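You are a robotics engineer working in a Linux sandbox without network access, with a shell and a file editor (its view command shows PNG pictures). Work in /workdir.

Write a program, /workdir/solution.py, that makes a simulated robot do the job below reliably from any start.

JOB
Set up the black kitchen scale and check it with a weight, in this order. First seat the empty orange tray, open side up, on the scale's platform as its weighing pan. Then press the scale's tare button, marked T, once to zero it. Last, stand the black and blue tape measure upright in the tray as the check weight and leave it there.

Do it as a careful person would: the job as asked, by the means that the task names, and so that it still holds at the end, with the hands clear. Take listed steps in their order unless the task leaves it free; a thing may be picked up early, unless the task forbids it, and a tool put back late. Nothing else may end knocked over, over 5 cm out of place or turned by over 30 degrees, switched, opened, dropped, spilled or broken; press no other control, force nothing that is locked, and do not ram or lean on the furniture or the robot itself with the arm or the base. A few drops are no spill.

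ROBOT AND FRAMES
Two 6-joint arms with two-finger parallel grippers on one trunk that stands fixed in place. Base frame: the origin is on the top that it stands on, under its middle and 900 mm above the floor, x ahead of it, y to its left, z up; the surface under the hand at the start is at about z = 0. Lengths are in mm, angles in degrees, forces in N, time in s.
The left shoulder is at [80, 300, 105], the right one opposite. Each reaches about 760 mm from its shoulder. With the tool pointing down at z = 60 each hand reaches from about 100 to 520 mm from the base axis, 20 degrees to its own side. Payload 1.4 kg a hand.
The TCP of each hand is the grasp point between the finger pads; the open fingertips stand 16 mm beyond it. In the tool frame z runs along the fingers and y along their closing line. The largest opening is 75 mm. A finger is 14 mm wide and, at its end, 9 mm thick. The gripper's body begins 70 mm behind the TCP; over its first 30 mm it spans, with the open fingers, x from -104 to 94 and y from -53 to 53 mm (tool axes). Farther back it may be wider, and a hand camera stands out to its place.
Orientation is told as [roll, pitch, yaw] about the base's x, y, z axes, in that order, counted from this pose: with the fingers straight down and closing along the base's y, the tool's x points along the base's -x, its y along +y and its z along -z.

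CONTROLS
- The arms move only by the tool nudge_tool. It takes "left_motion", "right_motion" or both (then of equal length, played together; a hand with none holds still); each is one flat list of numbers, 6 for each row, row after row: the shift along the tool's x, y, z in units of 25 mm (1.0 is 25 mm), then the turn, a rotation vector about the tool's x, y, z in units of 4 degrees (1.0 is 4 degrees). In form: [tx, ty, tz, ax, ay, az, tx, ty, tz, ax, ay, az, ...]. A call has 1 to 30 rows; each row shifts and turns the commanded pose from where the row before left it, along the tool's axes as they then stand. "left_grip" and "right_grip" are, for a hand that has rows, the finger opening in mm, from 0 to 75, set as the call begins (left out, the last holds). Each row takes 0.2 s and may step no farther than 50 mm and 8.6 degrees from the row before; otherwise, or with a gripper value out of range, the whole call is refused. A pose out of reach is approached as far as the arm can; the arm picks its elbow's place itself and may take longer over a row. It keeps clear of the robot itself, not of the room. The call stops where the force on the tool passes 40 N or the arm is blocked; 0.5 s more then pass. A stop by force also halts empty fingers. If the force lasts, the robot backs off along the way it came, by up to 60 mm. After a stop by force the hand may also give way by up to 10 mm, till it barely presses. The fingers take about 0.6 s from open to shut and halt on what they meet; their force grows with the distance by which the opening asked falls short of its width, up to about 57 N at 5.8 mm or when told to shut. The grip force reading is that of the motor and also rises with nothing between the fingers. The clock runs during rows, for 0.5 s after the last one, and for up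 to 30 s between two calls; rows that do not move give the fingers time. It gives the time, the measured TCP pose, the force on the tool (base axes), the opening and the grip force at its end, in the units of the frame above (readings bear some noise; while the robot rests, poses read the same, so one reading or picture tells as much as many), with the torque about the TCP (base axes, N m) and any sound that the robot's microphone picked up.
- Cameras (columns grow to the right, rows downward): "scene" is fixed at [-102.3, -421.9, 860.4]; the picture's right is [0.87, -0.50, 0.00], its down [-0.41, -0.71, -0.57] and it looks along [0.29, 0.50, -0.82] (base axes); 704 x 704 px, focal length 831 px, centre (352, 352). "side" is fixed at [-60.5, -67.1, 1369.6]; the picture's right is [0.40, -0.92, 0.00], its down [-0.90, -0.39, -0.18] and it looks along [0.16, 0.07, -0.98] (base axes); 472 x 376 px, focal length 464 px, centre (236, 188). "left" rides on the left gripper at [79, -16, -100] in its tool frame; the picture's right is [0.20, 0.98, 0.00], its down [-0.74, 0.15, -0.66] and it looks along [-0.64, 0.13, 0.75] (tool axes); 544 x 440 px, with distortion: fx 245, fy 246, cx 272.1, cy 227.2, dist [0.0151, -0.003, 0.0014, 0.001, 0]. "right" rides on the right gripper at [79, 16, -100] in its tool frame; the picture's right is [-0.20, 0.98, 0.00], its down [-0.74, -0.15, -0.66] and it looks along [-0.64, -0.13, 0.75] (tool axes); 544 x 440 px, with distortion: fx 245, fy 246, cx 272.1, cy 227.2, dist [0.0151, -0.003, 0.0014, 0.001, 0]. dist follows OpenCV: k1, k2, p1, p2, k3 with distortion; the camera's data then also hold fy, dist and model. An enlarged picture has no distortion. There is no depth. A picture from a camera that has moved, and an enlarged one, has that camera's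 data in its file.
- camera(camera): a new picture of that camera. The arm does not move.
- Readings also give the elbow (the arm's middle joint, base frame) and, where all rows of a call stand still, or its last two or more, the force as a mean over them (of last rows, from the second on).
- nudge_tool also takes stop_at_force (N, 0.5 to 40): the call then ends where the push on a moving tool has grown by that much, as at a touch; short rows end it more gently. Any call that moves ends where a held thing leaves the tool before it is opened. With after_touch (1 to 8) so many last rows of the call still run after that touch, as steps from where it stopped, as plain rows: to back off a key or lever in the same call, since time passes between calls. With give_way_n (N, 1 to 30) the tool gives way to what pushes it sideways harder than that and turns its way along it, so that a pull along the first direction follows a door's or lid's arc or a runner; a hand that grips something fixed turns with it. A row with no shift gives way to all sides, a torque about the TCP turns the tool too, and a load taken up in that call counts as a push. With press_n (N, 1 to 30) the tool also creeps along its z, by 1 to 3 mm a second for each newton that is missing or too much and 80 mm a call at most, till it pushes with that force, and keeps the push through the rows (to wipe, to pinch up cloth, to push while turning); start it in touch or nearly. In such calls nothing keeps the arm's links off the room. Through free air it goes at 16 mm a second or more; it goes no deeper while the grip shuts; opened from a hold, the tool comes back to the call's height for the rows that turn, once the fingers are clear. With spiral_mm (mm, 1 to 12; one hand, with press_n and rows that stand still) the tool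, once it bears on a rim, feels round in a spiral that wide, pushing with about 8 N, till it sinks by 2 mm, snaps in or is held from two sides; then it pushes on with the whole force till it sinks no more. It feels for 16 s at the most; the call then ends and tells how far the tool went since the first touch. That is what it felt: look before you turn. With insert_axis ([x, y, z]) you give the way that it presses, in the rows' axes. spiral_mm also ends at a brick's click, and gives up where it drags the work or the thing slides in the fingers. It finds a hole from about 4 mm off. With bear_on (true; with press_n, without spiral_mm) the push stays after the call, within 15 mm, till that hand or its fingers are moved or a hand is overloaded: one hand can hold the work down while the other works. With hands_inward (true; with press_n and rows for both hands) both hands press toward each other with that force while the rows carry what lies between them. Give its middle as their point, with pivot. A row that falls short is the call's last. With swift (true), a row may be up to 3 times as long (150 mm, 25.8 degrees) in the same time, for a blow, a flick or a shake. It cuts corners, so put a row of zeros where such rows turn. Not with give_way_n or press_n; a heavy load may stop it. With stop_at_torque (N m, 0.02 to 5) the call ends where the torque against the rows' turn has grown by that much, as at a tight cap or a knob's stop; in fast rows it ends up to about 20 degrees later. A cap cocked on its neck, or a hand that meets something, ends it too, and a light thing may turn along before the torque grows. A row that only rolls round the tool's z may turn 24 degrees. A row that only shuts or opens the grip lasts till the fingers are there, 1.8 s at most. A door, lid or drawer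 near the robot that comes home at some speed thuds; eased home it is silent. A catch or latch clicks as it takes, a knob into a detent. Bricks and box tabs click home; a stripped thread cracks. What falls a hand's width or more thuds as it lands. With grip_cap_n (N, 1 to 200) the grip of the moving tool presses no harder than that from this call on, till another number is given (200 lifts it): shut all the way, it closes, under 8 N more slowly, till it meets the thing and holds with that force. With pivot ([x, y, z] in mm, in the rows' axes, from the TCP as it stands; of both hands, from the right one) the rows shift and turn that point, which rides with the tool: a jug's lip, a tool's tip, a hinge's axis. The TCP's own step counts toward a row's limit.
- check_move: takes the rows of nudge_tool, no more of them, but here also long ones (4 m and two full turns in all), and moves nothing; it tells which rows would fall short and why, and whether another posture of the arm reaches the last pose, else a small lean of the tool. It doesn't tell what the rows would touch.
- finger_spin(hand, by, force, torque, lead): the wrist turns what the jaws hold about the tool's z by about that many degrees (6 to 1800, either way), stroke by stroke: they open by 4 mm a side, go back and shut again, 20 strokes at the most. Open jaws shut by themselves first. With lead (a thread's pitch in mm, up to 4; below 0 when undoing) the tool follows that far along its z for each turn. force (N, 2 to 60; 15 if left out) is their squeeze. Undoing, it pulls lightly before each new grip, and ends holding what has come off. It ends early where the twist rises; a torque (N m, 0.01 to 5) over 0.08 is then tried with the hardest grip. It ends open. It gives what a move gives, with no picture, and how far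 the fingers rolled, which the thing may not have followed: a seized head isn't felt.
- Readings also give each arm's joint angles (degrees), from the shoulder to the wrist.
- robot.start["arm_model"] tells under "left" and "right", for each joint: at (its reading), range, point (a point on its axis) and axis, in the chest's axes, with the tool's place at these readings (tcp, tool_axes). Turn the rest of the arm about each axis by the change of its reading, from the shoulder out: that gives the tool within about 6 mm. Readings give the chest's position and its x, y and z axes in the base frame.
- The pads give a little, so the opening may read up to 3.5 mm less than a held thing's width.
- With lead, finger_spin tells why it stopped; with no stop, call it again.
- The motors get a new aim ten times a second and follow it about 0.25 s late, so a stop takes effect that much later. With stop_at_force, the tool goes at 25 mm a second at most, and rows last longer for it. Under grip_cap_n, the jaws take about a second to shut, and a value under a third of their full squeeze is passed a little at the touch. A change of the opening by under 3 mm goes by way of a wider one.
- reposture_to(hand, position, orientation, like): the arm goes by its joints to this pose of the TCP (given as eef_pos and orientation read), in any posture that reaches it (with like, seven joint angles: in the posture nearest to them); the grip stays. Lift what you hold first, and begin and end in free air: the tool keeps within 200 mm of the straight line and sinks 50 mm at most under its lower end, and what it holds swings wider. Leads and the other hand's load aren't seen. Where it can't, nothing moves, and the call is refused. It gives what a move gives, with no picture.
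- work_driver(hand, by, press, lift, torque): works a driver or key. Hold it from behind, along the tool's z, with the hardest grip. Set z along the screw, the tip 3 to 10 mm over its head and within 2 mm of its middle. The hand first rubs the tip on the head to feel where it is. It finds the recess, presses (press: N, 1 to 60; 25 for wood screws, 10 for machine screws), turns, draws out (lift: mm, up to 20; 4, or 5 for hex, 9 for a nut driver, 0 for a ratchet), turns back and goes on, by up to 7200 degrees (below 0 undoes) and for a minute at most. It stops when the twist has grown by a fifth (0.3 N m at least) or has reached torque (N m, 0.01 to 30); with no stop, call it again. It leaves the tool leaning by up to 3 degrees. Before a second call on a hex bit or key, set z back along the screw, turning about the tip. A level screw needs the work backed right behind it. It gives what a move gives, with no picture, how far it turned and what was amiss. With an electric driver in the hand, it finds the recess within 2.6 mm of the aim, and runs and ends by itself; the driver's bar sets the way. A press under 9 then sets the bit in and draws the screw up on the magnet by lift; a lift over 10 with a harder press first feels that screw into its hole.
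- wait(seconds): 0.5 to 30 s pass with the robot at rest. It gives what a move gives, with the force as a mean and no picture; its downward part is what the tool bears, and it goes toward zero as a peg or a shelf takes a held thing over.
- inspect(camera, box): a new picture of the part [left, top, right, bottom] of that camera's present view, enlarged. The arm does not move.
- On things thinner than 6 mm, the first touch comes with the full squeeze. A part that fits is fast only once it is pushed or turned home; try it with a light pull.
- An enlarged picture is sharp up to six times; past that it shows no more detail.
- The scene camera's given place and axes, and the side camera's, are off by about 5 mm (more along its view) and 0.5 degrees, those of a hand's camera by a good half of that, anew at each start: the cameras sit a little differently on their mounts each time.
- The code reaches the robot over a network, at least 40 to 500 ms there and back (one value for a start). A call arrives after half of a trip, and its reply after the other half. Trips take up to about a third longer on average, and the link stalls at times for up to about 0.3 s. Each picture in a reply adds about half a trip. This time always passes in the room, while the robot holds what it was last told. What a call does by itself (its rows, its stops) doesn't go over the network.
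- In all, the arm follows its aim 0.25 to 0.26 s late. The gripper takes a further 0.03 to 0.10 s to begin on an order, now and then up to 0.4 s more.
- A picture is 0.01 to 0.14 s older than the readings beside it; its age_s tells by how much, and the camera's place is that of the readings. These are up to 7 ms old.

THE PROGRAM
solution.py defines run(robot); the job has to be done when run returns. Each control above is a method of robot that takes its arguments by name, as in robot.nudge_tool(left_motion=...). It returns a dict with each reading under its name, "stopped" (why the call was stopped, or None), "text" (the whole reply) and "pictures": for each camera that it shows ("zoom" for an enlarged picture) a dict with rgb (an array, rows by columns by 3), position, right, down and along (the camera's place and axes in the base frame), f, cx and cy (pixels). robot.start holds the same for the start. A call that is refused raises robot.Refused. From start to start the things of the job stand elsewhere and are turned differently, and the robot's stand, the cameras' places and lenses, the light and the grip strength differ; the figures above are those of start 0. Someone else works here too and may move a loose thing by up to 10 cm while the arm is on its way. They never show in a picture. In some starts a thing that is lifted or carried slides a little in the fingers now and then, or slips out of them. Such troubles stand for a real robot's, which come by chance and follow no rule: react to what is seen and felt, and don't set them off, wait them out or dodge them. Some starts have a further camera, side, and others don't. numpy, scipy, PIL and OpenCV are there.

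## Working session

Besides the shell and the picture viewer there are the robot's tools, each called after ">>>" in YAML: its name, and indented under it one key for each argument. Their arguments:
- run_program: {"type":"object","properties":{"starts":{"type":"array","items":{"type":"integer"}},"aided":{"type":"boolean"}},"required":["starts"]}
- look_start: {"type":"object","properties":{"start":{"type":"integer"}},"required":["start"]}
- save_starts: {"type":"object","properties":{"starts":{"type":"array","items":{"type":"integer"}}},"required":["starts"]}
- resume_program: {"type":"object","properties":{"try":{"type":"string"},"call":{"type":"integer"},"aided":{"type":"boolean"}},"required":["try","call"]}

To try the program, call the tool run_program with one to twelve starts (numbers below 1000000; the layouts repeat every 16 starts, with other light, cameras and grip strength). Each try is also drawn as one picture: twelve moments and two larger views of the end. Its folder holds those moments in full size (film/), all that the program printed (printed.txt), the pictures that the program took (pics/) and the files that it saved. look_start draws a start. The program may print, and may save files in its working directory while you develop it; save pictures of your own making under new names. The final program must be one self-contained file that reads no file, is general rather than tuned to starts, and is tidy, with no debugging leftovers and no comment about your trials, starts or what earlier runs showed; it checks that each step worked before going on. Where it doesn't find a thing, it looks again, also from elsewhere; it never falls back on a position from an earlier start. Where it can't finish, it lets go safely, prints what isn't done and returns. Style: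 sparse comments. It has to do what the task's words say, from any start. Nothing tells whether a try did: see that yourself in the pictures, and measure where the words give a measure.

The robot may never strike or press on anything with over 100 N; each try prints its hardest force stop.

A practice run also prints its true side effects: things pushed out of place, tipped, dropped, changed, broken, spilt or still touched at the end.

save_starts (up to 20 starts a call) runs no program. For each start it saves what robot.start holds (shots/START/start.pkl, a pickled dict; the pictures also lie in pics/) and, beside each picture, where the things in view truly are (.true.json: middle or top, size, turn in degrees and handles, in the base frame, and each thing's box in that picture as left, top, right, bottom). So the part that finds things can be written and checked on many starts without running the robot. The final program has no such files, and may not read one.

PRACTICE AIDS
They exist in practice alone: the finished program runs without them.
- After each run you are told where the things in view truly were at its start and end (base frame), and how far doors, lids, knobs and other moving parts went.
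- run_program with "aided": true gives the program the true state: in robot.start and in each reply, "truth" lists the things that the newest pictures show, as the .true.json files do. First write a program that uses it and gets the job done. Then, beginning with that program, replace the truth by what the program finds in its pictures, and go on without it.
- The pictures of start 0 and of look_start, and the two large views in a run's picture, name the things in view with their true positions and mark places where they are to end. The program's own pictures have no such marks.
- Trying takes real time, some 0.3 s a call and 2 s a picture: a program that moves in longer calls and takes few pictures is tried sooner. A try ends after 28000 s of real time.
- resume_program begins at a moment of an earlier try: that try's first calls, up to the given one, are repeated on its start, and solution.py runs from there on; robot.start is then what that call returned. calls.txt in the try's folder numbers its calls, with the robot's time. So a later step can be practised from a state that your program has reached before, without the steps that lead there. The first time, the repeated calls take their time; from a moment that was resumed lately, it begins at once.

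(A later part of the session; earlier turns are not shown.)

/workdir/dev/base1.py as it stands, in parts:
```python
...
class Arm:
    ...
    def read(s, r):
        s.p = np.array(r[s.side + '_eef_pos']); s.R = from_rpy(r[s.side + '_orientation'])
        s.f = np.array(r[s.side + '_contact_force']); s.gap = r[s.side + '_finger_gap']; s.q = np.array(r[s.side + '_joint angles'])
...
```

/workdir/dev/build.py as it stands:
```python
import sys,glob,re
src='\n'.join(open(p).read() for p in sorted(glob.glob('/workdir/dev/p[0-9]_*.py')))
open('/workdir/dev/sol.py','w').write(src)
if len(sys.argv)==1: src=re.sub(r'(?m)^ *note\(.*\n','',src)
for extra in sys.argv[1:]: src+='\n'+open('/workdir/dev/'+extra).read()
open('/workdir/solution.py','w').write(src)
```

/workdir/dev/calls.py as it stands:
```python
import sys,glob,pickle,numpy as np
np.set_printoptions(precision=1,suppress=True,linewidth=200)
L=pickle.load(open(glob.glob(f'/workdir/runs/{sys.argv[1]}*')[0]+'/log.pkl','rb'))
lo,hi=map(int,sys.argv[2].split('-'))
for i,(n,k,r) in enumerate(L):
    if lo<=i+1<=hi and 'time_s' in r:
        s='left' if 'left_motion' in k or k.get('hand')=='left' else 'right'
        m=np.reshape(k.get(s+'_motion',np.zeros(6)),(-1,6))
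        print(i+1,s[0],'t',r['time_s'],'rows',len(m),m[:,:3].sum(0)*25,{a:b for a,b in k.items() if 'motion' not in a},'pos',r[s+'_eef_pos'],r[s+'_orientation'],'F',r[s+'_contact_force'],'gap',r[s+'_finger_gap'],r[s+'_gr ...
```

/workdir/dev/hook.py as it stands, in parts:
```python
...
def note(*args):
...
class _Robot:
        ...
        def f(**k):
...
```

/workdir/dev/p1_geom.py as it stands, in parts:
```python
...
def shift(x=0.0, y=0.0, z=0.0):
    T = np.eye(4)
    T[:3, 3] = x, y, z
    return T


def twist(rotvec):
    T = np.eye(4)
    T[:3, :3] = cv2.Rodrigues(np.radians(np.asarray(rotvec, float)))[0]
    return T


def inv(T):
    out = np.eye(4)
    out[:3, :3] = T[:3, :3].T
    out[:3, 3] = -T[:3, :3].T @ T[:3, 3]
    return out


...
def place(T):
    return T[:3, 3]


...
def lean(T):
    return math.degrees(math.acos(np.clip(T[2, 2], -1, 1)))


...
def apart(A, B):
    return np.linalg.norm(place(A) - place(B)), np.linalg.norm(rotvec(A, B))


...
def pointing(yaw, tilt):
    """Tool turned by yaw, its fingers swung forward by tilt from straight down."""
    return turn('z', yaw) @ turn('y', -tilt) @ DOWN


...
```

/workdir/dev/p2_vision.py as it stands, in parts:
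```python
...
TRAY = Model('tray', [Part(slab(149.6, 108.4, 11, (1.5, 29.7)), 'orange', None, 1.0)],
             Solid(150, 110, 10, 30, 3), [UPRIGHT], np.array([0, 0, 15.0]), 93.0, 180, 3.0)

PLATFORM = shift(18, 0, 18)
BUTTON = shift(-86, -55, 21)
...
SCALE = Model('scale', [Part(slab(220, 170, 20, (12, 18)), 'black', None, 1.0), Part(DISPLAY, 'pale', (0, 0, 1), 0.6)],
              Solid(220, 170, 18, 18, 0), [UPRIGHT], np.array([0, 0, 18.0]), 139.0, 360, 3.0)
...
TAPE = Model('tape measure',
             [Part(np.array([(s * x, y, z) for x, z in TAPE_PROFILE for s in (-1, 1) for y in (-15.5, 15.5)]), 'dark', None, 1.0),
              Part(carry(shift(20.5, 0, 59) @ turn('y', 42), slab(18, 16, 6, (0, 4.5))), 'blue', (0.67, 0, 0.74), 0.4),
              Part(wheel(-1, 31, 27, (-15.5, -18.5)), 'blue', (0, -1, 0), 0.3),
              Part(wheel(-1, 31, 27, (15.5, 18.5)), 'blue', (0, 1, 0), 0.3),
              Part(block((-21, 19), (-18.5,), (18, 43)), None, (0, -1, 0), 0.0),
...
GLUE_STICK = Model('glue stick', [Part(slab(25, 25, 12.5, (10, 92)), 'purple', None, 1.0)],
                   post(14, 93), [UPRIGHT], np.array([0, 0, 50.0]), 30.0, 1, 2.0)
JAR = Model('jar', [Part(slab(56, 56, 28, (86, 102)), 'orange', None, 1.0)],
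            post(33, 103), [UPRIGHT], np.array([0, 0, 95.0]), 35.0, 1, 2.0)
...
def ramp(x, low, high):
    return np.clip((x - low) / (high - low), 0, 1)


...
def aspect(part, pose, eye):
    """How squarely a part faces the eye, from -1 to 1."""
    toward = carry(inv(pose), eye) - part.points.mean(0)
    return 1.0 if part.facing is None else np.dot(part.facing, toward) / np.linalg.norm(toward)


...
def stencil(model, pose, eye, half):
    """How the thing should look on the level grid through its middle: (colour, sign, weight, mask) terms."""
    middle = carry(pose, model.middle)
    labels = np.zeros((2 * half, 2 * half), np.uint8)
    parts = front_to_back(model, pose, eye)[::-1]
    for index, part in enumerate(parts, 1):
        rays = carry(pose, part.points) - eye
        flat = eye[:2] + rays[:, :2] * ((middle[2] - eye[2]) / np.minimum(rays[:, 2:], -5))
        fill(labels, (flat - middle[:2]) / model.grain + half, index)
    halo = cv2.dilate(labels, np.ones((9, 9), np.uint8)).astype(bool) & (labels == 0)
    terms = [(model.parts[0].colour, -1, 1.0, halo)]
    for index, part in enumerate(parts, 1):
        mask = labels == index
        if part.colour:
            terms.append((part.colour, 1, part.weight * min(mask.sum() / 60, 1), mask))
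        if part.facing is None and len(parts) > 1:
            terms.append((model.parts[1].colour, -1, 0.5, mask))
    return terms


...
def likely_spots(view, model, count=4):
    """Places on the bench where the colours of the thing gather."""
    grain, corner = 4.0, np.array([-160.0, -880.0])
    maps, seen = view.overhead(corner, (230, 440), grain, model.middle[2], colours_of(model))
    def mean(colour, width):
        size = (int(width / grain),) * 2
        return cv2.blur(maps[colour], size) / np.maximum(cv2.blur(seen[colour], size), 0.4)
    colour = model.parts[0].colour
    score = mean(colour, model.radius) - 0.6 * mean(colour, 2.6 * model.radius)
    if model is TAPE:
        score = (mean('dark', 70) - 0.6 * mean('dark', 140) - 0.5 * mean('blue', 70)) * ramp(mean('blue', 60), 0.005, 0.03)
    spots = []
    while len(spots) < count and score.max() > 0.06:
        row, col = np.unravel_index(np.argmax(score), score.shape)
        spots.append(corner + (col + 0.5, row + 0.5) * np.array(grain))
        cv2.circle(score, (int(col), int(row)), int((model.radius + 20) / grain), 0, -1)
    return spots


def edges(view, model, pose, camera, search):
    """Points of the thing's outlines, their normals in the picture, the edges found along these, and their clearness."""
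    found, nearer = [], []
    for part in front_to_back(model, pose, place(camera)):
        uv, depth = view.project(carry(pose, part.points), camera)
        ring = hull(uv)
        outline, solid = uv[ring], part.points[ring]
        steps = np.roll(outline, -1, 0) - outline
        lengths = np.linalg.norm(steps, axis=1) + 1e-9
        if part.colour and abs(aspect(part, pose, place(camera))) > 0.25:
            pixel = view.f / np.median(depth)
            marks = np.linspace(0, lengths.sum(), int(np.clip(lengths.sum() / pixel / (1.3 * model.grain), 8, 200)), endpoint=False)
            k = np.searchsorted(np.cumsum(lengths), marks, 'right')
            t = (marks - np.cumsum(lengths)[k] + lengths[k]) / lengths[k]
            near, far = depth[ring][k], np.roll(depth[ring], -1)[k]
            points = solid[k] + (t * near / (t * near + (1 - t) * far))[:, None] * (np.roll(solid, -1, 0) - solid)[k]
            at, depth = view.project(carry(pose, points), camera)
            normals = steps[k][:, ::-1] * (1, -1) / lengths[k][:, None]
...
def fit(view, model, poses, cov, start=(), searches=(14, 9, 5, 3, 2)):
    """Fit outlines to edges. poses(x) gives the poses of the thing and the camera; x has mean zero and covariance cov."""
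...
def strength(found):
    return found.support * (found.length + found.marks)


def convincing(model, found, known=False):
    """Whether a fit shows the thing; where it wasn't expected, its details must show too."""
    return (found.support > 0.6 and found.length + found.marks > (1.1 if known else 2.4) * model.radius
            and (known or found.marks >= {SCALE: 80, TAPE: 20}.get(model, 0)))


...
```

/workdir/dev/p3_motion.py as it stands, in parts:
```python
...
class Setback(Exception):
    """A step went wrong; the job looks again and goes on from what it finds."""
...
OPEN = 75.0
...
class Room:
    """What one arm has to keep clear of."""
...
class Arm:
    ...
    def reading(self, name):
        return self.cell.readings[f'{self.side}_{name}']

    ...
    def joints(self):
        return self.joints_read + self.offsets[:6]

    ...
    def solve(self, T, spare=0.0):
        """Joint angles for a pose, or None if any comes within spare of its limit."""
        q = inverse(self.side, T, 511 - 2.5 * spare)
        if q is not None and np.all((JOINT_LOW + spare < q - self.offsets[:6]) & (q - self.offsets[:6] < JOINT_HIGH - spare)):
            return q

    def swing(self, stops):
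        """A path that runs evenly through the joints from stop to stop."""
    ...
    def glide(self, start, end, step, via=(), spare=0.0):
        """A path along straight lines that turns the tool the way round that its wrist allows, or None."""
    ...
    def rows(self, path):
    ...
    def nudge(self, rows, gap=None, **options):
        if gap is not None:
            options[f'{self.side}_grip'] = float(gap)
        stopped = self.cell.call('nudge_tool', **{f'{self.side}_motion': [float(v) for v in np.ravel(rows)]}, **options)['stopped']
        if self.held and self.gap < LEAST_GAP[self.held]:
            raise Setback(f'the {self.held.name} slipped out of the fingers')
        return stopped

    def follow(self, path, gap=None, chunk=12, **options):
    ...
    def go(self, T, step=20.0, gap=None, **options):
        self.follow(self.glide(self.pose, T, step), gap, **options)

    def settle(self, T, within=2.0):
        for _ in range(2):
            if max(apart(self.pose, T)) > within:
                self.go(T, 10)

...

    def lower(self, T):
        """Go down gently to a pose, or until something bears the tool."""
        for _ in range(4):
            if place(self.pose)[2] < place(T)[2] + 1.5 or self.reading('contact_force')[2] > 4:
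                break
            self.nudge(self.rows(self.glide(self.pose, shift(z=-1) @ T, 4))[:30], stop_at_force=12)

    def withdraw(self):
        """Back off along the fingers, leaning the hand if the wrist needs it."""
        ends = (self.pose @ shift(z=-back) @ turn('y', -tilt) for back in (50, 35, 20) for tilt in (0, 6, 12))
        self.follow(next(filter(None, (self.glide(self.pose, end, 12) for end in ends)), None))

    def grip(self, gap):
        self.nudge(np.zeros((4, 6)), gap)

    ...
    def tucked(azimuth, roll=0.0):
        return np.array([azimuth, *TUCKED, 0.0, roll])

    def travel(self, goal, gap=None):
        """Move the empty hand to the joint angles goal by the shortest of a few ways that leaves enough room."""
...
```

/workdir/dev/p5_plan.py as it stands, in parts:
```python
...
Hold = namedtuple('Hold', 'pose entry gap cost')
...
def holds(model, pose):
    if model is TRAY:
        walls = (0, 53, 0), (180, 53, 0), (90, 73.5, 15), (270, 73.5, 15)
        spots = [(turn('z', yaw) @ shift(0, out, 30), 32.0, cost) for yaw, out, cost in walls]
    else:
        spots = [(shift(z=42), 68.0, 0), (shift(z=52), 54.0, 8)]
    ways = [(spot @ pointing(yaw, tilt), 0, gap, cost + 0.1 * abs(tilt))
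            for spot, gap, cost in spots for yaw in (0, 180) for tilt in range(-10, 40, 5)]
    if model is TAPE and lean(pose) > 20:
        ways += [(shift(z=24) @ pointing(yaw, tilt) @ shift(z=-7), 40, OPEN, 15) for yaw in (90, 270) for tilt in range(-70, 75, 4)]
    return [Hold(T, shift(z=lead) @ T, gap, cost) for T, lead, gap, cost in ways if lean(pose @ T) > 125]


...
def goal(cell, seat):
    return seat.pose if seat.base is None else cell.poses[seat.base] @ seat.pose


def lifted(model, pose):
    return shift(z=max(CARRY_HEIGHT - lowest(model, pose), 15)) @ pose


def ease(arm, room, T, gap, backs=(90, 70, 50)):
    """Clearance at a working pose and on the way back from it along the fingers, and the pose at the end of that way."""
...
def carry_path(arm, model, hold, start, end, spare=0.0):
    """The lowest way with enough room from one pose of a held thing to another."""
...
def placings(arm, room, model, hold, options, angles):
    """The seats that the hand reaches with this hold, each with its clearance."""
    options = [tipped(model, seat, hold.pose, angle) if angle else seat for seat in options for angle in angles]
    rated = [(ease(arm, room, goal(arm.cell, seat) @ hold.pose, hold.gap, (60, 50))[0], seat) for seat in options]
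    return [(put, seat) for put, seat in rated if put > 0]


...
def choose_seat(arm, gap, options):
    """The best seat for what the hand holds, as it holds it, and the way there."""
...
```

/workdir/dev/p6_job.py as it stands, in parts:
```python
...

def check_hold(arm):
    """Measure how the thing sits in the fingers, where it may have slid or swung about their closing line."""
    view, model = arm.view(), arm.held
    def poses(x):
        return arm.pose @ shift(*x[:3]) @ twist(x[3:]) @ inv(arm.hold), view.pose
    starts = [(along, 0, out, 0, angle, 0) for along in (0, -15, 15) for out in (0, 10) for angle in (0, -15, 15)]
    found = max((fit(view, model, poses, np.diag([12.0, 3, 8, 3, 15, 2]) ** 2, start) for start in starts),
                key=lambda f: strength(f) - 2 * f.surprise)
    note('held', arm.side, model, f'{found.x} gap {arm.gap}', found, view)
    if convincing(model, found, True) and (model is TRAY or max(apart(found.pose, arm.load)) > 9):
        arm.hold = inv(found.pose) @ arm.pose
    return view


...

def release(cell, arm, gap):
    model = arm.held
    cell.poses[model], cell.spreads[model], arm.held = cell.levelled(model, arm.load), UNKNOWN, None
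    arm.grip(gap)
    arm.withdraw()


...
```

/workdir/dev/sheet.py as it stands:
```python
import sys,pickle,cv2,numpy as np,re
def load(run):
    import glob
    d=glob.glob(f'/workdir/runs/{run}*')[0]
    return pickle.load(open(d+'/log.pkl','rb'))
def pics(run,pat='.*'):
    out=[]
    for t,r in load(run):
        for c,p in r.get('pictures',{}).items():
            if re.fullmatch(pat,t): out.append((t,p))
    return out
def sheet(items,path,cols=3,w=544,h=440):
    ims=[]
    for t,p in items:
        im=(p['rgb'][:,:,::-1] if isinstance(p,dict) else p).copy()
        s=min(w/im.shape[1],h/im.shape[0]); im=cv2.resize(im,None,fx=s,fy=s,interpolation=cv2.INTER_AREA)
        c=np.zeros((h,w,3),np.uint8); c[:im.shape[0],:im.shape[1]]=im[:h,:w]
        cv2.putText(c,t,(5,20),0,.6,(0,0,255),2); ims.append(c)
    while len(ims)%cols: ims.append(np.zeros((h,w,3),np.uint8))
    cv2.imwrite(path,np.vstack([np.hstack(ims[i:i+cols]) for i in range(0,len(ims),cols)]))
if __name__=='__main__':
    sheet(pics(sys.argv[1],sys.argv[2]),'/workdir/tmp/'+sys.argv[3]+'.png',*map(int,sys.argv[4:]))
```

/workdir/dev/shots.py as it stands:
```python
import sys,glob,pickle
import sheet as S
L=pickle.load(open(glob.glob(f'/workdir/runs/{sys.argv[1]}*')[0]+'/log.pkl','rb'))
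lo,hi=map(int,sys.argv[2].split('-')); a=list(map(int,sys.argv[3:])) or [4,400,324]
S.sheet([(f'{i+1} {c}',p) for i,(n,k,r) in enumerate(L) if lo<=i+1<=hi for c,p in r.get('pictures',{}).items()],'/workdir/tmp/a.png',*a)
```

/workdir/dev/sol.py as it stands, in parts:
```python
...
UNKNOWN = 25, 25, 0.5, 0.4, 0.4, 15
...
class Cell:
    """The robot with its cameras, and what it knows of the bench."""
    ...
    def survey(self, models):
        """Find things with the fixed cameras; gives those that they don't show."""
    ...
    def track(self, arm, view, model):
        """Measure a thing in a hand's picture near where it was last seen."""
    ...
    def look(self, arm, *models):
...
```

View /workdir/tmp/a.png

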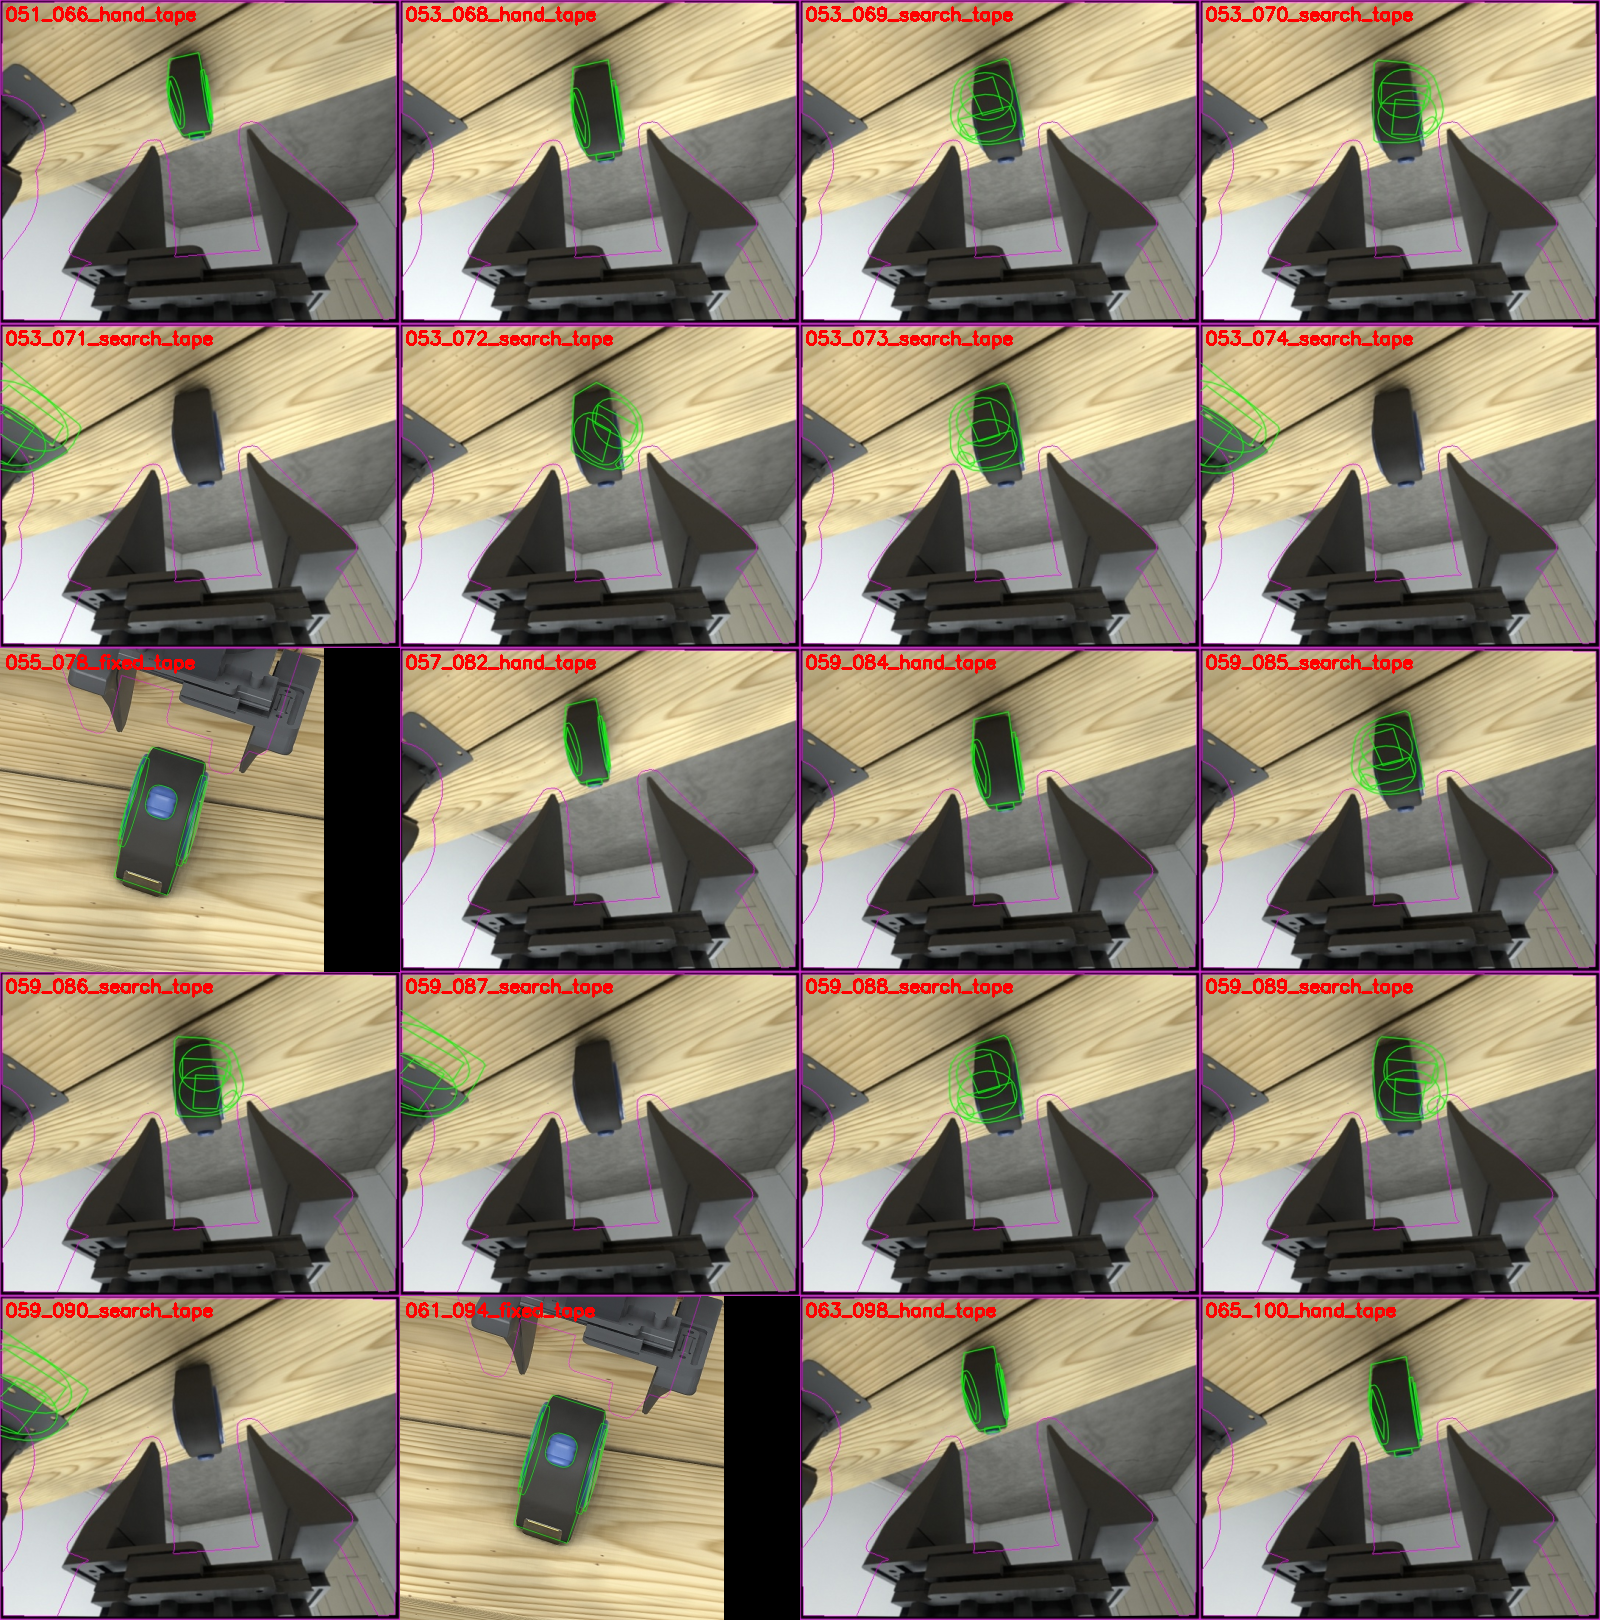

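```bash
cd /workdir/dev; python3 calls.py 009_start11 57-71 | cut -c1-190; python3 calls.py 009_start3 64-70| cut -c1-190; python3 calls.py 009_start3 31-35| cut -c1-190;  python3 calls.py 009_start2 26-31| cut -c1-190; for s in 0 2 3 7 9 11; do paste -d'\n' <(grep -E ' true |held . *.* tape' ../runs/009_start$s/notes.txt | grep -B1 'held' | grep -v '^--' | sed -e 's/true.*measure/true/' | cut -c1-130); done
```

```text
57 r t 97.6 rows 9 [-1.7 -0.2 50.9] {'stop_at_force': 16} pos [89.0, -15.2, 63.3] [0.0, -24.2, 97.7] F [0.6, 0.8, 2.4] gap 54.0 0.0 
58 r t 99.3 rows 4 [0. 0. 0.] {'right_grip': 0.0} pos [88.8, -15.3, 63.0] [0.0, -24.1, 97.8] F [0.1, -3.5, 0.1] gap 31.3 55.5 
59 r t 101.3 rows 6 [-23.9   0.2 -55.2] {} pos [89.0, -18.4, 121.7] [0.2, -23.6, 97.7] F [-0.9, -0.2, -5.2] gap 31.3 55.9 
61 r t 105.2 rows 7 [-89.5 -60.3  35.6] {} pos [162.1, 70.8, 121.0] [0.5, -19.7, 61.9] F [-1.5, -4.9, -5.2] gap 31.3 56.0 
62 r t 107.2 rows 6 [-92.1   1.1  30.2] {} pos [227.3, 145.5, 123.6] [0.2, -16.0, 30.4] F [-2.0, -7.1, -6.2] gap 31.3 56.1 
64 r t 110.5 rows 5 [14.2  1.4 46.7] {} pos [224.7, 146.3, 72.4] [-0.2, -15.5, 30.5] F [2.9, 6.1, -1.1] gap 31.3 55.8 
65 r t 111.5 rows 1 [-2.7 -0.9 -2.8] {} pos [226.1, 146.6, 75.8] [0.0, -16.3, 30.4] F [2.2, 5.5, -0.6] gap 31.3 55.6 
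66 r t 113.3 rows 4 [ 4.4  0.2 15.2] {'stop_at_force': 12} pos [226.6, 145.4, 69.2] [0.1, -16.6, 30.3] F [-0.9, -4.3, -1.8] gap 31.3 56.2 stopped in row 4 (right hand): the force on the tool
67 r t 114.7 rows 3 [1.9 1.4 8.1] {'stop_at_force': 12} pos [226.6, 145.3, 69.2] [0.1, -16.7, 30.3] F [-0.9, -3.6, -0.8] gap 31.3 55.7 stopped in row 3 (right hand): the force on the tool ch
68 r t 116.3 rows 3 [1.8 1.6 8.4] {'stop_at_force': 12} pos [227.1, 145.2, 69.0] [-0.2, -16.2, 30.5] F [-2.5, -4.9, -1.1] gap 31.3 55.5 stopped in row 3 (right hand): the force on the tool c
69 r t 117.7 rows 3 [2.3 1.5 8.2] {'stop_at_force': 12} pos [227.0, 144.8, 69.2] [-0.3, -16.0, 30.5] F [-1.4, -7.5, -2.3] gap 31.3 55.7 stopped in row 3 (right hand): the force on the tool c
70 r t 119.4 rows 4 [0. 0. 0.] {'right_grip': 54.0} pos [227.2, 146.4, 70.5] [0.2, -16.0, 30.3] F [-2.2, -5.2, -1.6] gap 54.5 0.0 
71 r t 121.3 rows 5 [  0.9  -1.  -50. ] {} pos [216.0, 138.3, 114.9] [0.4, -16.0, 30.7] F [-1.5, -3.9, -2.4] gap 54.5 0.0 
64 l t 127.6 rows 6 [11.4  3.6 19.7] {} pos [500.4, 75.2, 73.0] [-0.2, -33.5, -16.7] F [1.8, -1.5, -2.1] gap 31.7 51.9 
65 l t 128.7 rows 1 [-5.6  1.3 -3.6] {} pos [503.2, 77.2, 78.6] [0.2, -35.1, -17.7] F [3.3, -2.5, -2.4] gap 31.7 51.7 
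66 l t 130.5 rows 4 [ 7.9 -1.7 13. ] {'stop_at_force': 12} pos [506.5, 74.8, 70.7] [-0.3, -36.4, -17.5] F [0.8, -1.1, 3.5] gap 31.7 52.3 
67 l t 131.8 rows 2 [ 6.2 -0.3  3.6] {'stop_at_force': 12} pos [508.2, 72.3, 69.9] [-0.3, -37.0, -17.6] F [-5.2, 2.2, 6.4] gap 31.7 52.3 
68 l t 134.6 rows 4 [0. 0. 0.] {'left_grip': 68.0} pos [508.4, 73.1, 71.7] [-0.3, -37.0, -17.6] F [-0.8, 0.5, 0.9] gap 67.6 0.0 
69 l t 136.5 rows 5 [  0.5  -0.6 -50.2] {} pos [478.8, 81.2, 103.4] [-0.9, -36.2, -17.5] F [4.2, -1.7, 0.4] gap 67.6 0.0 
70 l t 138.5 rows 4 [ 39.2 -25.8 -55.1] {'left_grip': 75.0} pos [413.7, 68.1, 137.5] [0.1, -14.2, -1.6] F [-5.0, 2.8, -3.1] gap 74.5 0.1 
31 l t 63.0 rows 3 [ 5.7 -3.8 21.9] {} pos [448.6, 67.7, 65.8] [-1.6, -14.5, -92.8] F [5.3, -2.8, 0.4] gap 2.0 52.2 
32 l t 64.7 rows 4 [ 3.3  1.3 13.4] {'stop_at_force': 12} pos [451.9, 67.9, 54.8] [0.0, -14.7, -92.1] F [5.1, -2.6, 3.1] gap 2.1 52.2 
33 l t 65.9 rows 1 [ 0.3 -2.2  2.9] {'stop_at_force': 12} pos [452.0, 68.7, 53.9] [0.0, -14.8, -92.0] F [4.4, -2.8, 5.9] gap 2.0 51.8 
34 l t 67.8 rows 4 [0. 0. 0.] {'left_grip': 32.0} pos [449.7, 67.1, 52.9] [-0.7, -15.5, -91.9] F [-0.8, -0.4, 1.1] gap 31.7 0.0 
35 l t 69.7 rows 5 [ -0.1  -0.6 -50. ] {} pos [449.2, 79.4, 96.4] [-1.2, -15.4, -91.5] F [0.7, -0.6, -1.5] gap 31.7 0.1 
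26 l t 47.8 rows 3 [ 8.3 -0.7 26. ] {} pos [442.6, 15.7, 61.8] [-3.4, -21.6, -87.5] F [6.6, -4.6, 0.3] gap 1.9 50.9 
27 l t 48.7 rows 1 [-1.6  1.5 -2. ] {} pos [443.7, 15.2, 63.4] [-3.3, -21.9, -87.1] F [1.7, -0.7, -2.0] gap 1.9 51.3 
28 l t 50.4 rows 4 [ 4.8  1.2 13.2] {'stop_at_force': 12} pos [447.1, 14.6, 52.6] [-2.7, -22.3, -87.0] F [5.3, -3.8, 2.8] gap 2.0 50.7 
29 l t 51.5 rows 2 [ 1.3 -2.8  3.1] {'stop_at_force': 12} pos [446.8, 14.6, 50.9] [-2.4, -22.4, -87.2] F [4.2, -4.2, 3.0] gap 2.0 50.6 
30 l t 53.2 rows 4 [0. 0. 0.] {'left_grip': 32.0} pos [446.4, 13.7, 50.8] [-2.7, -22.7, -87.1] F [-1.3, 1.1, 0.8] gap 31.8 0.0 
31 l t 54.9 rows 5 [ -1.4   0.  -50. ] {} pos [445.3, 31.5, 94.2] [-3.4, -22.5, -86.5] F [0.2, -0.4, -1.4] gap 31.8 0.1 
[58]    true [59, -126, 88] 46 2
[58] held left tape measure [-6.1  0.8 -2.6  1.4 -5.   0.2] gap 31.9 sup 0.88 len 80/58 at [  53.7 -127.8   60.7] yaw 44.7 lean 4.
[63]    true [498, 72, 103] 166 4
[63] held left tape measure [ 7.1 -2.6 -4.4 -0.7  3.4 -0.8] gap 31.9 sup 0.94 len 107/57 at [494.7  79.8  64.5] yaw 165.6 lean 3.0
[59]    true [100, 59, 89] 150 0
[59] held right tape measure [-8.  -0.1  5.5  0.7  3.   0.1] gap 31.9 sup 0.89 len 136/14 at [95.7 56.6 55.8] yaw 149.1 lean 3.5
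[64]    true [500, 26, 97] 16 1
[64] held right tape measure [ 2.  -0.5 -0.2  1.4 -9.6 -0.5] gap 31.8 sup 0.85 len 145/0 at [504.1  22.9  60.7] yaw 15.1 lean 9.7
[66]    true [504, 19, 90] 15 3
[66] held right tape measure [ 4.8  0.1 -2.6  1.8 -7.8 -0.2] gap 31.8 sup 0.99 len 146/0 at [507.1  19.8  62.7] yaw 13.5 lean 17.2
[58]    true [119, -117, 90] -158 1
[58] held left tape measure [-5.1 -1.8 -6.3 -0.5 -4.7 -0.1] gap 32.0 sup 0.81 len 103/0 at [ 117.2 -118.4   64.1] yaw -158.1 lean 
[63]    true [505, 72, 89] -15 7
[63] held left tape measure [ 2.5 -0.9  6.1 -0.4 15.1 -0.2] gap 31.7 sup 0.92 len 115/18 at [496.1  70.6  56.8] yaw -15.7 lean 14.
[69]    true [-10, -551, 90] 165 0
[69] held right tape measure [-2.6  2.8  0.6  0.  -4.5  0.7] gap 31.5 sup 0.83 len 97/0 at [  -4.7 -549.8   57.2] yaw 165.0 lean 4
[75]    true [505, -429, 99] -17 1
[75] held right tape measure [-2.1  2.  -2.3 -0.3 -4.5  0.5] gap 31.5 sup 0.84 len 95/0 at [ 509.2 -425.6   62.4] yaw -16.2 lean 4
[55]    true [114, 41, 89] 2 1
[55] held right tape measure [-3.9  2.4 -4.5 -0.1  4.2  0.4] gap 31.9 sup 0.95 len 98/0 at [110.7  37.3  60.9] yaw 2.2 lean 3.9
[57]    true [247, 61, 97] -1 1
[57] held right tape measure [-3.6  3.  -6.9  0.1  4.3  0.4] gap 31.9 sup 0.98 len 99/0 at [241.9  62.5  69. ] yaw -1.0 lean 4.1
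[85]    true [228, 61, 90] 5 1
[85] held left tape measure [ 1.1 -1.3 -3.5 -0.8 -8.  -0.2] gap 32.0 sup 0.85 len 116/0 at [228.3  64.4  59.3] yaw 4.3 lean 7.7
[89]    true [502, 17, 93] -15 1
[89] held left tape measure [ 1.7 -1.6 -3.3 -0.8 -8.  -0.1] gap 32.0 sup 0.85 len 116/0 at [500.8  18.9  62.5] yaw -15.2 lean 7.2
[60]    true [80, -10, 92] -85 1
[60] held right tape measure [-2.8  2.3 -2.1  1.1 -8.5  0.4] gap 31.3 sup 0.92 len 107/58 at [85.1 -3.  62.3] yaw -83.2 lean 7.8
[63]    true [219, 154, 91] -152 7
[63] held right tape measure [-3.  -0.6  6.4 -0.1  4.4  0.1] gap 31.3 sup 0.84 len 112/58 at [229.8 154.3  57.5] yaw -150.6 lean 4
[86]    true [218, 150, 92] -151 1
[86] held left tape measure [-3.5  0.4 -1.  -1.  -5.9  0.4] gap 31.9 sup 0.98 len 90/0 at [200.6 146.2  60.8] yaw -149.5 lean 6.1
[91]    true [509, 113, 94] -18 2
[91] held left tape measure [-1.4 -1.8 -7.  -0.2 -3.  -0. ] gap 31.9 sup 0.84 len 109/0 at [498.4 117.   67.4] yaw -16.4 lean 3.1
```

```bash
cd /workdir/dev
python3 - <<'E'
s=open('p3_motion.py').read()
old=s[s.index("    def lower(self"):s.index("    def withdraw(self")]
s=s.replace(old,'''    def lower(self, T):
        """Go down in short steps to a pose, or until something bears the tool."""
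        free = self.reading('contact_force')[2]
        for _ in range(20):
            height, force = place(self.pose)[2] - place(T)[2], self.reading('contact_force')[2]
            if height < 1.5 or force > max(free + 3, 0.5):
                break
            free = min(free, force)
            self.nudge(self.rows(self.glide(self.pose, shift(z=max(height - 5, 0)) @ T, 10))[:27] + [np.zeros(6)] * 3)

''')
open('p3_motion.py','w').write(s)

s=open('p6_job.py').read()
old=s[s.index("def check_hold"):s.index("def release")]
s=s.replace(old,'''def check_hold(arm, view):
    """Measure how the tray sits in the fingers, where it may have slid or swung about their closing line."""
    def poses(x):
        return arm.pose @ shift(*x[:3]) @ twist(x[3:]) @ inv(arm.hold), view.pose
    starts = [(along, 0, out, 0, angle, 0) for along in (0, -15, 15) for out in (0, 10) for angle in (0, -15, 15)]
    found = max((fit(view, TRAY, poses, np.diag([12.0, 3, 8, 3, 15, 2]) ** 2, start) for start in starts),
                key=lambda f: strength(f) - 2 * f.surprise)
    note('held', arm.side, TRAY, f'{found.x} gap {arm.gap}', found, view)
    if convincing(TRAY, found, True):
        arm.hold = inv(found.pose) @ arm.pose


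def put(cell, arm, gap, options, seat=None):
    """Carry the held thing to a seat, set it down there and let go."""
    model, arrived = arm.held, False
    for _ in range(5):
        view = arm.view() if model is TRAY or arrived and seat.base else None
        if model is TRAY:
            check_hold(arm, view)
        if arrived and seat.base and not cell.track(arm, view, seat.base):
            cell.spreads[seat.base] = UNKNOWN
            raise Setback(f'the {seat.base.name} is not where it was')
        if seat is None or not placings(arm, Room(arm, cell.poses, model), model, Hold(arm.hold, arm.hold, gap, 0), [seat], (0,)):
            seat, arrived = choose_seat(arm, gap, options), False
        above = lifted(model, goal(cell, seat))
        if arrived and max(apart(arm.load, above)) < 25:
            break
        arm.follow(carry_path(arm, model, arm.hold, arm.load, above), chunk=7)
        arrived = True
    else:
        raise Setback(f'the {model.name} does not stay in the fingers')
    end = goal(cell, seat) @ arm.hold
    arm.go(shift(z=16) @ end, 10)
    arm.lower(end if model is TRAY else shift(z=-7) @ end)
    note('set down', place(arm.load) - place(goal(cell, seat)), arm.reading('contact_force'))
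    release(cell, arm, gap)


''')
open('p6_job.py','w').write(s)

s=open('p2_vision.py').read()
s=s.replace("PLATFORM = shift(18, 0, 18)","PLATFORM = shift(16, 0, 18)")
s=s.replace("found.support > 0.6 and","found.support > (0.5 if known else 0.6) and")
s=s.replace("terms.append((part.colour, 1, part.weight * min(mask.sum() / 60, 1), mask))","terms.append((part.colour, 1, part.weight * min(mask.sum() / 60, 1) * ramp(abs(aspect(part, pose, eye)), 0.2, 0.5), mask))")
s=s.replace("abs(aspect(part, pose, place(camera))) > 0.25","abs(aspect(part, pose, place(camera))) > 0.3")
open('p2_vision.py','w').write(s)

s=open('p5_plan.py').read()
s=s.replace("    if model is TAPE and lean(pose) > 20:\n","    if model is TAPE:\n")
s=s.replace("for tilt in range(-70, 75, 4)]","for tilt in range(-70, 75, 5)]")
open('p5_plan.py','w').write(s)
E
cat > exp1.py <<'E'
def _run(robot):
    cell = Cell(robot)
    for arm in cell.arms:
        arm.follow(arm.swing([arm.joints, arm.tucked(arm.joints[0]), arm.parking]), chunk=25)
    cell.survey((JAR, GLUE_STICK, SCALE, TRAY, TAPE))
    best=max(((ease(arm,Room(arm,cell.poses,TAPE),cell.poses[TAPE]@shift(z=27)@pointing(yaw,5),OPEN)[0],yaw,i) for i,arm in enumerate(cell.arms) for yaw in (90,270)))
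    note(best); arm=cell.arms[best[2]]; P=pointing(best[1],5)
    arm.travel(arm.solve(cell.poses[TAPE]@shift(z=120)@P),OPEN); cell.look(arm,TAPE)
    arm.go(cell.poses[TAPE]@shift(z=90)@P); cell.look(arm,TAPE); arm.settle(cell.poses[TAPE]@shift(z=90)@P,1)
    for z in (70,56,42,28):
        try: arm.go(cell.poses[TAPE]@shift(z=z)@P,6,stop_at_force=14)
        except Setback as e: note(str(e))
        arm.nudge(np.zeros((8,6)),0,grip_cap_n=8); note('z',z,place(inv(cell.poses[TAPE])@arm.pose),'gap',arm.gap); arm.view(); arm.grip(OPEN); cell.look(arm,TAPE)
E
python3 build.py hook.py exp1.py; python3 t_plan.py | cut -c1-170
```

```text
0 | left 23 hold [ -0. -53.  30.] yaw -0 tilt 10 seat [16.  0. 18.] -90 0 | left 38 hold [ 0.  0. 42.] yaw 180 tilt 20 seat [0. 0. 3.] -105 0 | view l 0 15 press r 0 25 3
1 | left 22 hold [ -0. -53.  30.] yaw -0 tilt 20 seat [16.  0. 18.] -90 0 | right 36 hold [ 0.  0. 42.] yaw 180 tilt 35 seat [0. 0. 3.] -90 0 | view l -0 15 press r 0 25 
2 | left 22 hold [ -0. -53.  30.] yaw -0 tilt 20 seat [16.  0. 18.] -90 0 | right 35 hold [ 0.  0. 42.] yaw 0 tilt 35 seat [0. 0. 3.] 90 0 | view l -0 15 press r 0 25 3.7
3 | left 23 hold [ -0. -53.  30.] yaw -0 tilt 10 seat [16.  0. 18.] -90 0 | left 38 hold [ 0.  0. 42.] yaw 0 tilt 20 seat [0. 0. 3.] 75 0 | view l 0 15 press r 0 25 3.3s
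4 | left 23 hold [ -0. -53.  30.] yaw -0 tilt 10 seat [16.  0. 18.] -90 0 | left 35 hold [ 0.  0. 42.] yaw 0 tilt 20 seat [0. 0. 3.] 75 0 | view l 0 10 press r 0 25 4.0s
5 | left 23 hold [ -0. -53.  30.] yaw -0 tilt 10 seat [16.  0. 18.] -90 0 | left 30 hold [ 0.  0. 42.] yaw 0 tilt 20 seat [0. 0. 3.] 75 0 | view l 0 15 press r 0 25 3.5s
6 | left 23 hold [ -0. -53.  30.] yaw -0 tilt 10 seat [16.  0. 18.] -90 0 | left 35 hold [ 0.  0. 42.] yaw 0 tilt 20 seat [0. 0. 3.] 75 0 | view l 0 15 press r 0 25 3.7s
7 | right 23 hold [ 0. 53. 30.] yaw 180 tilt 10 seat [16.  0. 18.] 90 0 | right 38 hold [ 0.  0. 42.] yaw 0 tilt 15 seat [0. 0. 3.] -105 0 | view r -0 10 press r 0 25 4.0
8 | left 23 hold [ -0. -53.  30.] yaw -0 tilt 10 seat [16.  0. 18.] -90 0 | left 36 hold [ 0.  0. 42.] yaw 0 tilt 35 seat [0. 0. 3.] 75 0 | view l 0 15 press r 0 25 3.8s
9 | left 22 hold [ -0. -53.  30.] yaw -0 tilt 20 seat [16.  0. 18.] -90 0 | left 12 hold [ 0.   3.  30.3] yaw -90 tilt 25 seat [0. 0. 3.] 150 0 | view l -0 15 press r 0 2
10 | left 23 hold [ -0. -53.  30.] yaw -0 tilt 10 seat [16.  0. 18.] -90 0 | left 38 hold [ 0.  0. 42.] yaw 180 tilt 20 seat [0. 0. 3.] -105 0 | view l 0 15 press r 0 25 
11 | left 23 hold [ -0. -53.  30.] yaw -0 tilt 10 seat [16.  0. 18.] -90 0 | left 10 hold [ 0.   4.  29.7] yaw -90 tilt 35 seat [0. 0. 3.] 180 0 | view l 0 10 press l 0 2
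12 | left 23 hold [ -0. -53.  30.] yaw -0 tilt 10 seat [16.  0. 18.] -90 0 | left 33 hold [ 0.  0. 42.] yaw 0 tilt 30 seat [0. 0. 3.] 75 0 | view l 0 10 press l 0 25 3.5s
13 | left 23 hold [ -0. -53.  30.] yaw -0 tilt 10 seat [16.  0. 18.] -90 0 | left 35 hold [ 0.  0. 42.] yaw 0 tilt 20 seat [0. 0. 3.] 75 0 | view l 0 15 press r 0 25 3.4s
14 | left 23 hold [ -0. -53.  30.] yaw -0 tilt 10 seat [16.  0. 18.] -90 0 | right 26 hold [ 0.  0. 42.] yaw 0 tilt 30 seat [0. 0. 3.] 75 0 | view l 0 15 press r 0 25 4.1
15 | left 22 hold [ -0. -53.  30.] yaw -0 tilt 20 seat [16.  0. 18.] -90 0 | left 34 hold [ 0.  0. 42.] yaw 0 tilt 30 seat [0. 0. 3.] 75 0 | view l -0 15 press r 0 25 4.0
```

>>> run_program:
  starts: [3]
  aided: true

```text
start 3: the program ran to its end; ended at 81 s after 40 calls; force stops 0; side effects: none; picture: runs/010_start3/film.png
truly, at the start (base frame, mm): printed tray middle [240.0, 109.0, 15.0], turned 0.0 degrees; kitchen scale pan top [498.0, 70.0, 18.0], turned -90.0 degrees; kitchen scale tare button middle [394.0, 15.0, 19.0], slid to -0.0 (shut 0.0, open 2.0); tape measure middle [121.0, -117.0, 33.0], turned -158.0 degrees; dryer heat dial middle [432.0, 300.0, 57.0], turned to 0.0 degrees (shut 0.0, open 180.0); failed print middle [370.0, 303.0, 9.0], turned -90.0 degrees; printed knob middle [350.0, -175.0, 13.0], turned 132.0 degrees; printed block middle [450.0, -250.0, 18.0], turned -90.0 degrees; printed cup middle [450.0, -150.0, 38.0], turned -90.0 degrees; dryer start button middle [435.0, 430.0, 53.0], slid to -0.0 (shut 0.0, open 2.0); scorched coaster middle [350.0, 215.0, 3.0], turned -82.0 degrees; printed cube middle [270.0, -185.0, 10.0], turned 95.0 degrees; glass cleaner bottle middle [480.0, -370.0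, 112.0], turned 110.0 degrees; lid middle [460.0, -50.0, 94.0], turned -90.0 degrees; glue stick cap middle [230.0, 230.0, 79.0], turned -90.0 degrees; sponge middle [510.0, 198.0, 16.0]
truly, at the end (base frame, mm): printed tray middle [240.0, 109.0, 15.0], turned 0.0 degrees; kitchen scale pan top [498.0, 70.0, 18.0], turned -90.0 degrees; kitchen scale tare button middle [394.0, 15.0, 19.0], slid to -0.0 (shut 0.0, open 2.0); tape measure middle [116.0, -119.0, 33.0], turned -157.0 degrees; printed cube middle [210.0, -185.0, 10.0], turned 58.0 degrees; sanding block middle [240.0, -120.0, 15.0], turned -10.0 degrees; printed bracket middle [220.0, -45.0, 20.0], turned -16.0 degrees; printed cube middle [270.0, -185.0, 10.0], turned 95.0 degrees; printed gear middle [220.0, 25.0, 4.0], turned -90.0 degrees; printed bracket middle [325.0, -65.0, 20.0], turned 21.0 degrees; printed gear middle [295.0, 10.0, 4.0], turned -53.0 degrees; printed knob middle [350.0, -175.0, 13.0], turned 132.0 degrees; cleaning cloth middle [298.0, -322.0, 1.0]; glass cleaner bottle trigger middle [490.0, -399.0, 180.0], turned to -0.0 degrees (shut 0.0, open 20.0); printed cup middle [450.0, -150.0, 38.0], turned -90.0 degrees; glass cleaner bottle middle [480.0, -370.0, 112.0], turned 110.0 degrees
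truly, parts that move: kitchen scale tare button slides from 0 (shut) to 2 (open) mm: -0 at the start, -0 to -0 on the way, -0 at the end; dryer heat dial turns from 0 (shut) to 180 (open) degrees: 0 at the start, 0 to 0 on the way, 0 at the end; dryer start button slides from 0 (shut) to 2 (open) mm: -0 at the start, -0 to -0 on the way, -0 at the end; glass cleaner bottle trigger turns from 0 (shut) to 20 (open) degrees: -0 at the start, -0 to -0 on the way, -0 at the end; clip lever turns from 0 (shut) to 35 (open) degrees: -0 at the start, -0 to -0 on the way, -0 at the end; clip lever turns from 0 (shut) to 35 (open) degrees: -0 at the start, -0 to -0 on the way, -0 at the end; dryer lid turns from 0 (shut) to 100 (open) degrees: -0 at the start, -0 to -0 on the way, -0 at the end
```

```bash
cd /workdir/dev; sed -e 's/true.*measure/true/' ../runs/010_start3/notes.txt | tail -32 | cut -c1-130; python3 calls.py 010 17-41 | cut -c1-170; python3 shots.py 010 18-41 4 400 324
```

```text
[8] fixed scene scale 0.43 sup 0.50 len 250/0 at [ 451. -721.    0.] yaw 0.1 lean 0.1
[9]    true [121, -117, 33] -158 1
[9] fixed scene tray 0.36 sup 0.00 len 0/0 at [352. 291.   0.] yaw 24.0 lean 0.0
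[10]    true [121, -117, 33] -158 1
[10] fixed scene tape measure 0.83 sup 1.00 len 224/197 at [ 122. -119.   -0.] yaw -158.4 lean 0.1
[11]    true [121, -117, 33] -158 1
[12]    true [121, -117, 33] -158 1
[12] fixed side scale 0.85 sup 0.84 len 565/164 at [478.1  67.5   0.1] yaw -0.1 lean 0.2
[13]    true [121, -117, 33] -158 1
[13] fixed side tray 0.92 sup 0.97 len 487/0 at [237.5 108.    0. ] yaw -0.4 lean 0.0
[13] (25.0, 90, 0)
[17]    true [121, -117, 33] -158 1
[17] hand left tape measure 0.74 sup 0.88 len 181/144 at [ 120.6 -120.4    0. ] yaw -158.7 lean 0.0
[19]    true [121, -117, 33] -158 1
[19] hand left tape measure 0.17 sup 0.91 len 164/173 at [ 120.5 -120.9    0. ] yaw -159.0 lean 0.0
[23] z 70 [-0.7 -0.7 70.9] gap 58.20
[24]    true [119, -118, 33] -157 1
[26]    true [119, -118, 33] -157 1
[26] hand left tape measure 0.24 sup 0.96 len 155/178 at [ 119.7 -121.7    0. ] yaw -158.8 lean 0.1
[28] z 56 [-0.9  0.4 55.9] gap 67.50
[29]    true [117, -118, 34] -157 0
[31]    true [117, -118, 33] -157 1
[31] hand left tape measure 0.54 sup 0.98 len 138/174 at [ 118.7 -122.7    0. ] yaw -158.5 lean 0.1
[33] z 42 [-0.2 -1.  42.9] gap 71.50
[34]    true [116, -119, 33] -157 0
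[36]    true [116, -119, 33] -157 1
[36] hand left tape measure 0.71 sup 0.99 len 115/181 at [ 117.7 -123.8    0. ] yaw -158.6 lean 0.2
[37] ! None ["left hand out of reach, approached as far as the arm can: row 3 (row 3: the arm would meet the robot's body; short b
[38] z 28 [-1.1  0.  33.6] gap 71.70
[39]    true [116, -119, 33] -157 0
[41]    true [116, -119, 33] -157 1
[41] hand left tape measure 0.71 sup 0.99 len 102/194 at [ 117.5 -124.5    0.1] yaw -158.7 lean 0.2
18 l t 44.3 rows 2 [-0.2 -4.4 24.3] {} pos [118.3, -121.5, 93.7] [0.1, -5.4, -69.6] F [1.4, -8.6, 1.2] gap 74.9 0.1 
20 l t 46.6 rows 1 [-1.5  0.6 -1.9] {} pos [119.2, -122.6, 95.0] [0.0, -5.9, -70.7] F [2.2, -7.0, 1.0] gap 74.9 0.1 
21 l t 47.7 rows 1 [ 0.2  0.3 -1.1] {} pos [118.7, -122.5, 95.8] [0.0, -6.0, -70.7] F [2.4, -6.7, 1.6] gap 74.9 0.0 
22 l t 49.6 rows 4 [ 1.7  0.3 19.9] {'stop_at_force': 14} pos [118.5, -122.5, 75.5] [0.1, -5.9, -70.4] F [1.8, -6.6, 1.5] gap 74.9 0.1 
23 l t 53.1 rows 8 [0. 0. 0.] {'grip_cap_n': 8, 'left_grip': 0.0} pos [119.4, -121.9, 76.8] [0.3, -6.1, -70.3] F [0.2, -0.3, 1.5] gap 58.2 6.4 
25 l t 55.8 rows 4 [0. 0. 0.] {'left_grip': 75.0} pos [119.2, -123.2, 77.7] [0.3, -6.2, -70.4] F [-0.7, 4.2, -1.0] gap 74.9 0.0 
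27 l t 58.6 rows 3 [ 1.5 -1.4 15.1] {'stop_at_force': 14} pos [118.3, -123.6, 62.7] [0.3, -6.1, -70.1] F [-0.8, -0.5, 2.4] gap 74.9 0.1 
28 l t 61.6 rows 8 [0. 0. 0.] {'grip_cap_n': 8, 'left_grip': 0.0} pos [118.3, -123.8, 61.7] [0.2, -6.0, -70.0] F [-0.9, 4.9, 0.1] gap 67.5 9.0 
30 l t 64.2 rows 4 [0. 0. 0.] {'left_grip': 75.0} pos [118.4, -123.8, 61.8] [0.2, -6.0, -70.1] F [0.2, 0.6, -1.2] gap 74.8 0.0 
32 l t 66.8 rows 3 [ 1.4 -2.8 13.8] {'stop_at_force': 14} pos [116.1, -124.1, 49.5] [-0.3, -5.6, -69.8] F [-0.3, 1.8, 0.5] gap 74.8 0.1 
33 l t 69.7 rows 8 [0. 0. 0.] {'grip_cap_n': 8, 'left_grip': 0.0} pos [116.0, -124.0, 49.3] [0.0, -5.6, -69.8] F [0.8, 3.1, 0.6] gap 71.5 10.5 
35 l t 72.0 rows 4 [0. 0. 0.] {'left_grip': 75.0} pos [115.3, -124.1, 48.9] [0.0, -5.7, -69.8] F [-0.2, -0.2, 1.3] gap 74.9 0.0 
37 l t 74.7 rows 3 [ 0.5 -1.  15. ] {'stop_at_force': 14} pos [116.2, -125.2, 40.4] [0.0, -5.7, -69.8] F [0.6, 0.2, 1.4] gap 74.9 0.1 
38 l t 78.0 rows 8 [0. 0. 0.] {'grip_cap_n': 8, 'left_grip': 0.0} pos [115.7, -125.2, 39.6] [0.1, -5.6, -69.8] F [0.9, 2.3, 1.0] gap 71.7 10.8 
40 l t 80.4 rows 4 [0. 0. 0.] {'left_grip': 75.0} pos [115.7, -124.9, 39.4] [0.1, -5.6, -69.8] F [-0.1, -1.7, 1.5] gap 74.9 0.0 
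```

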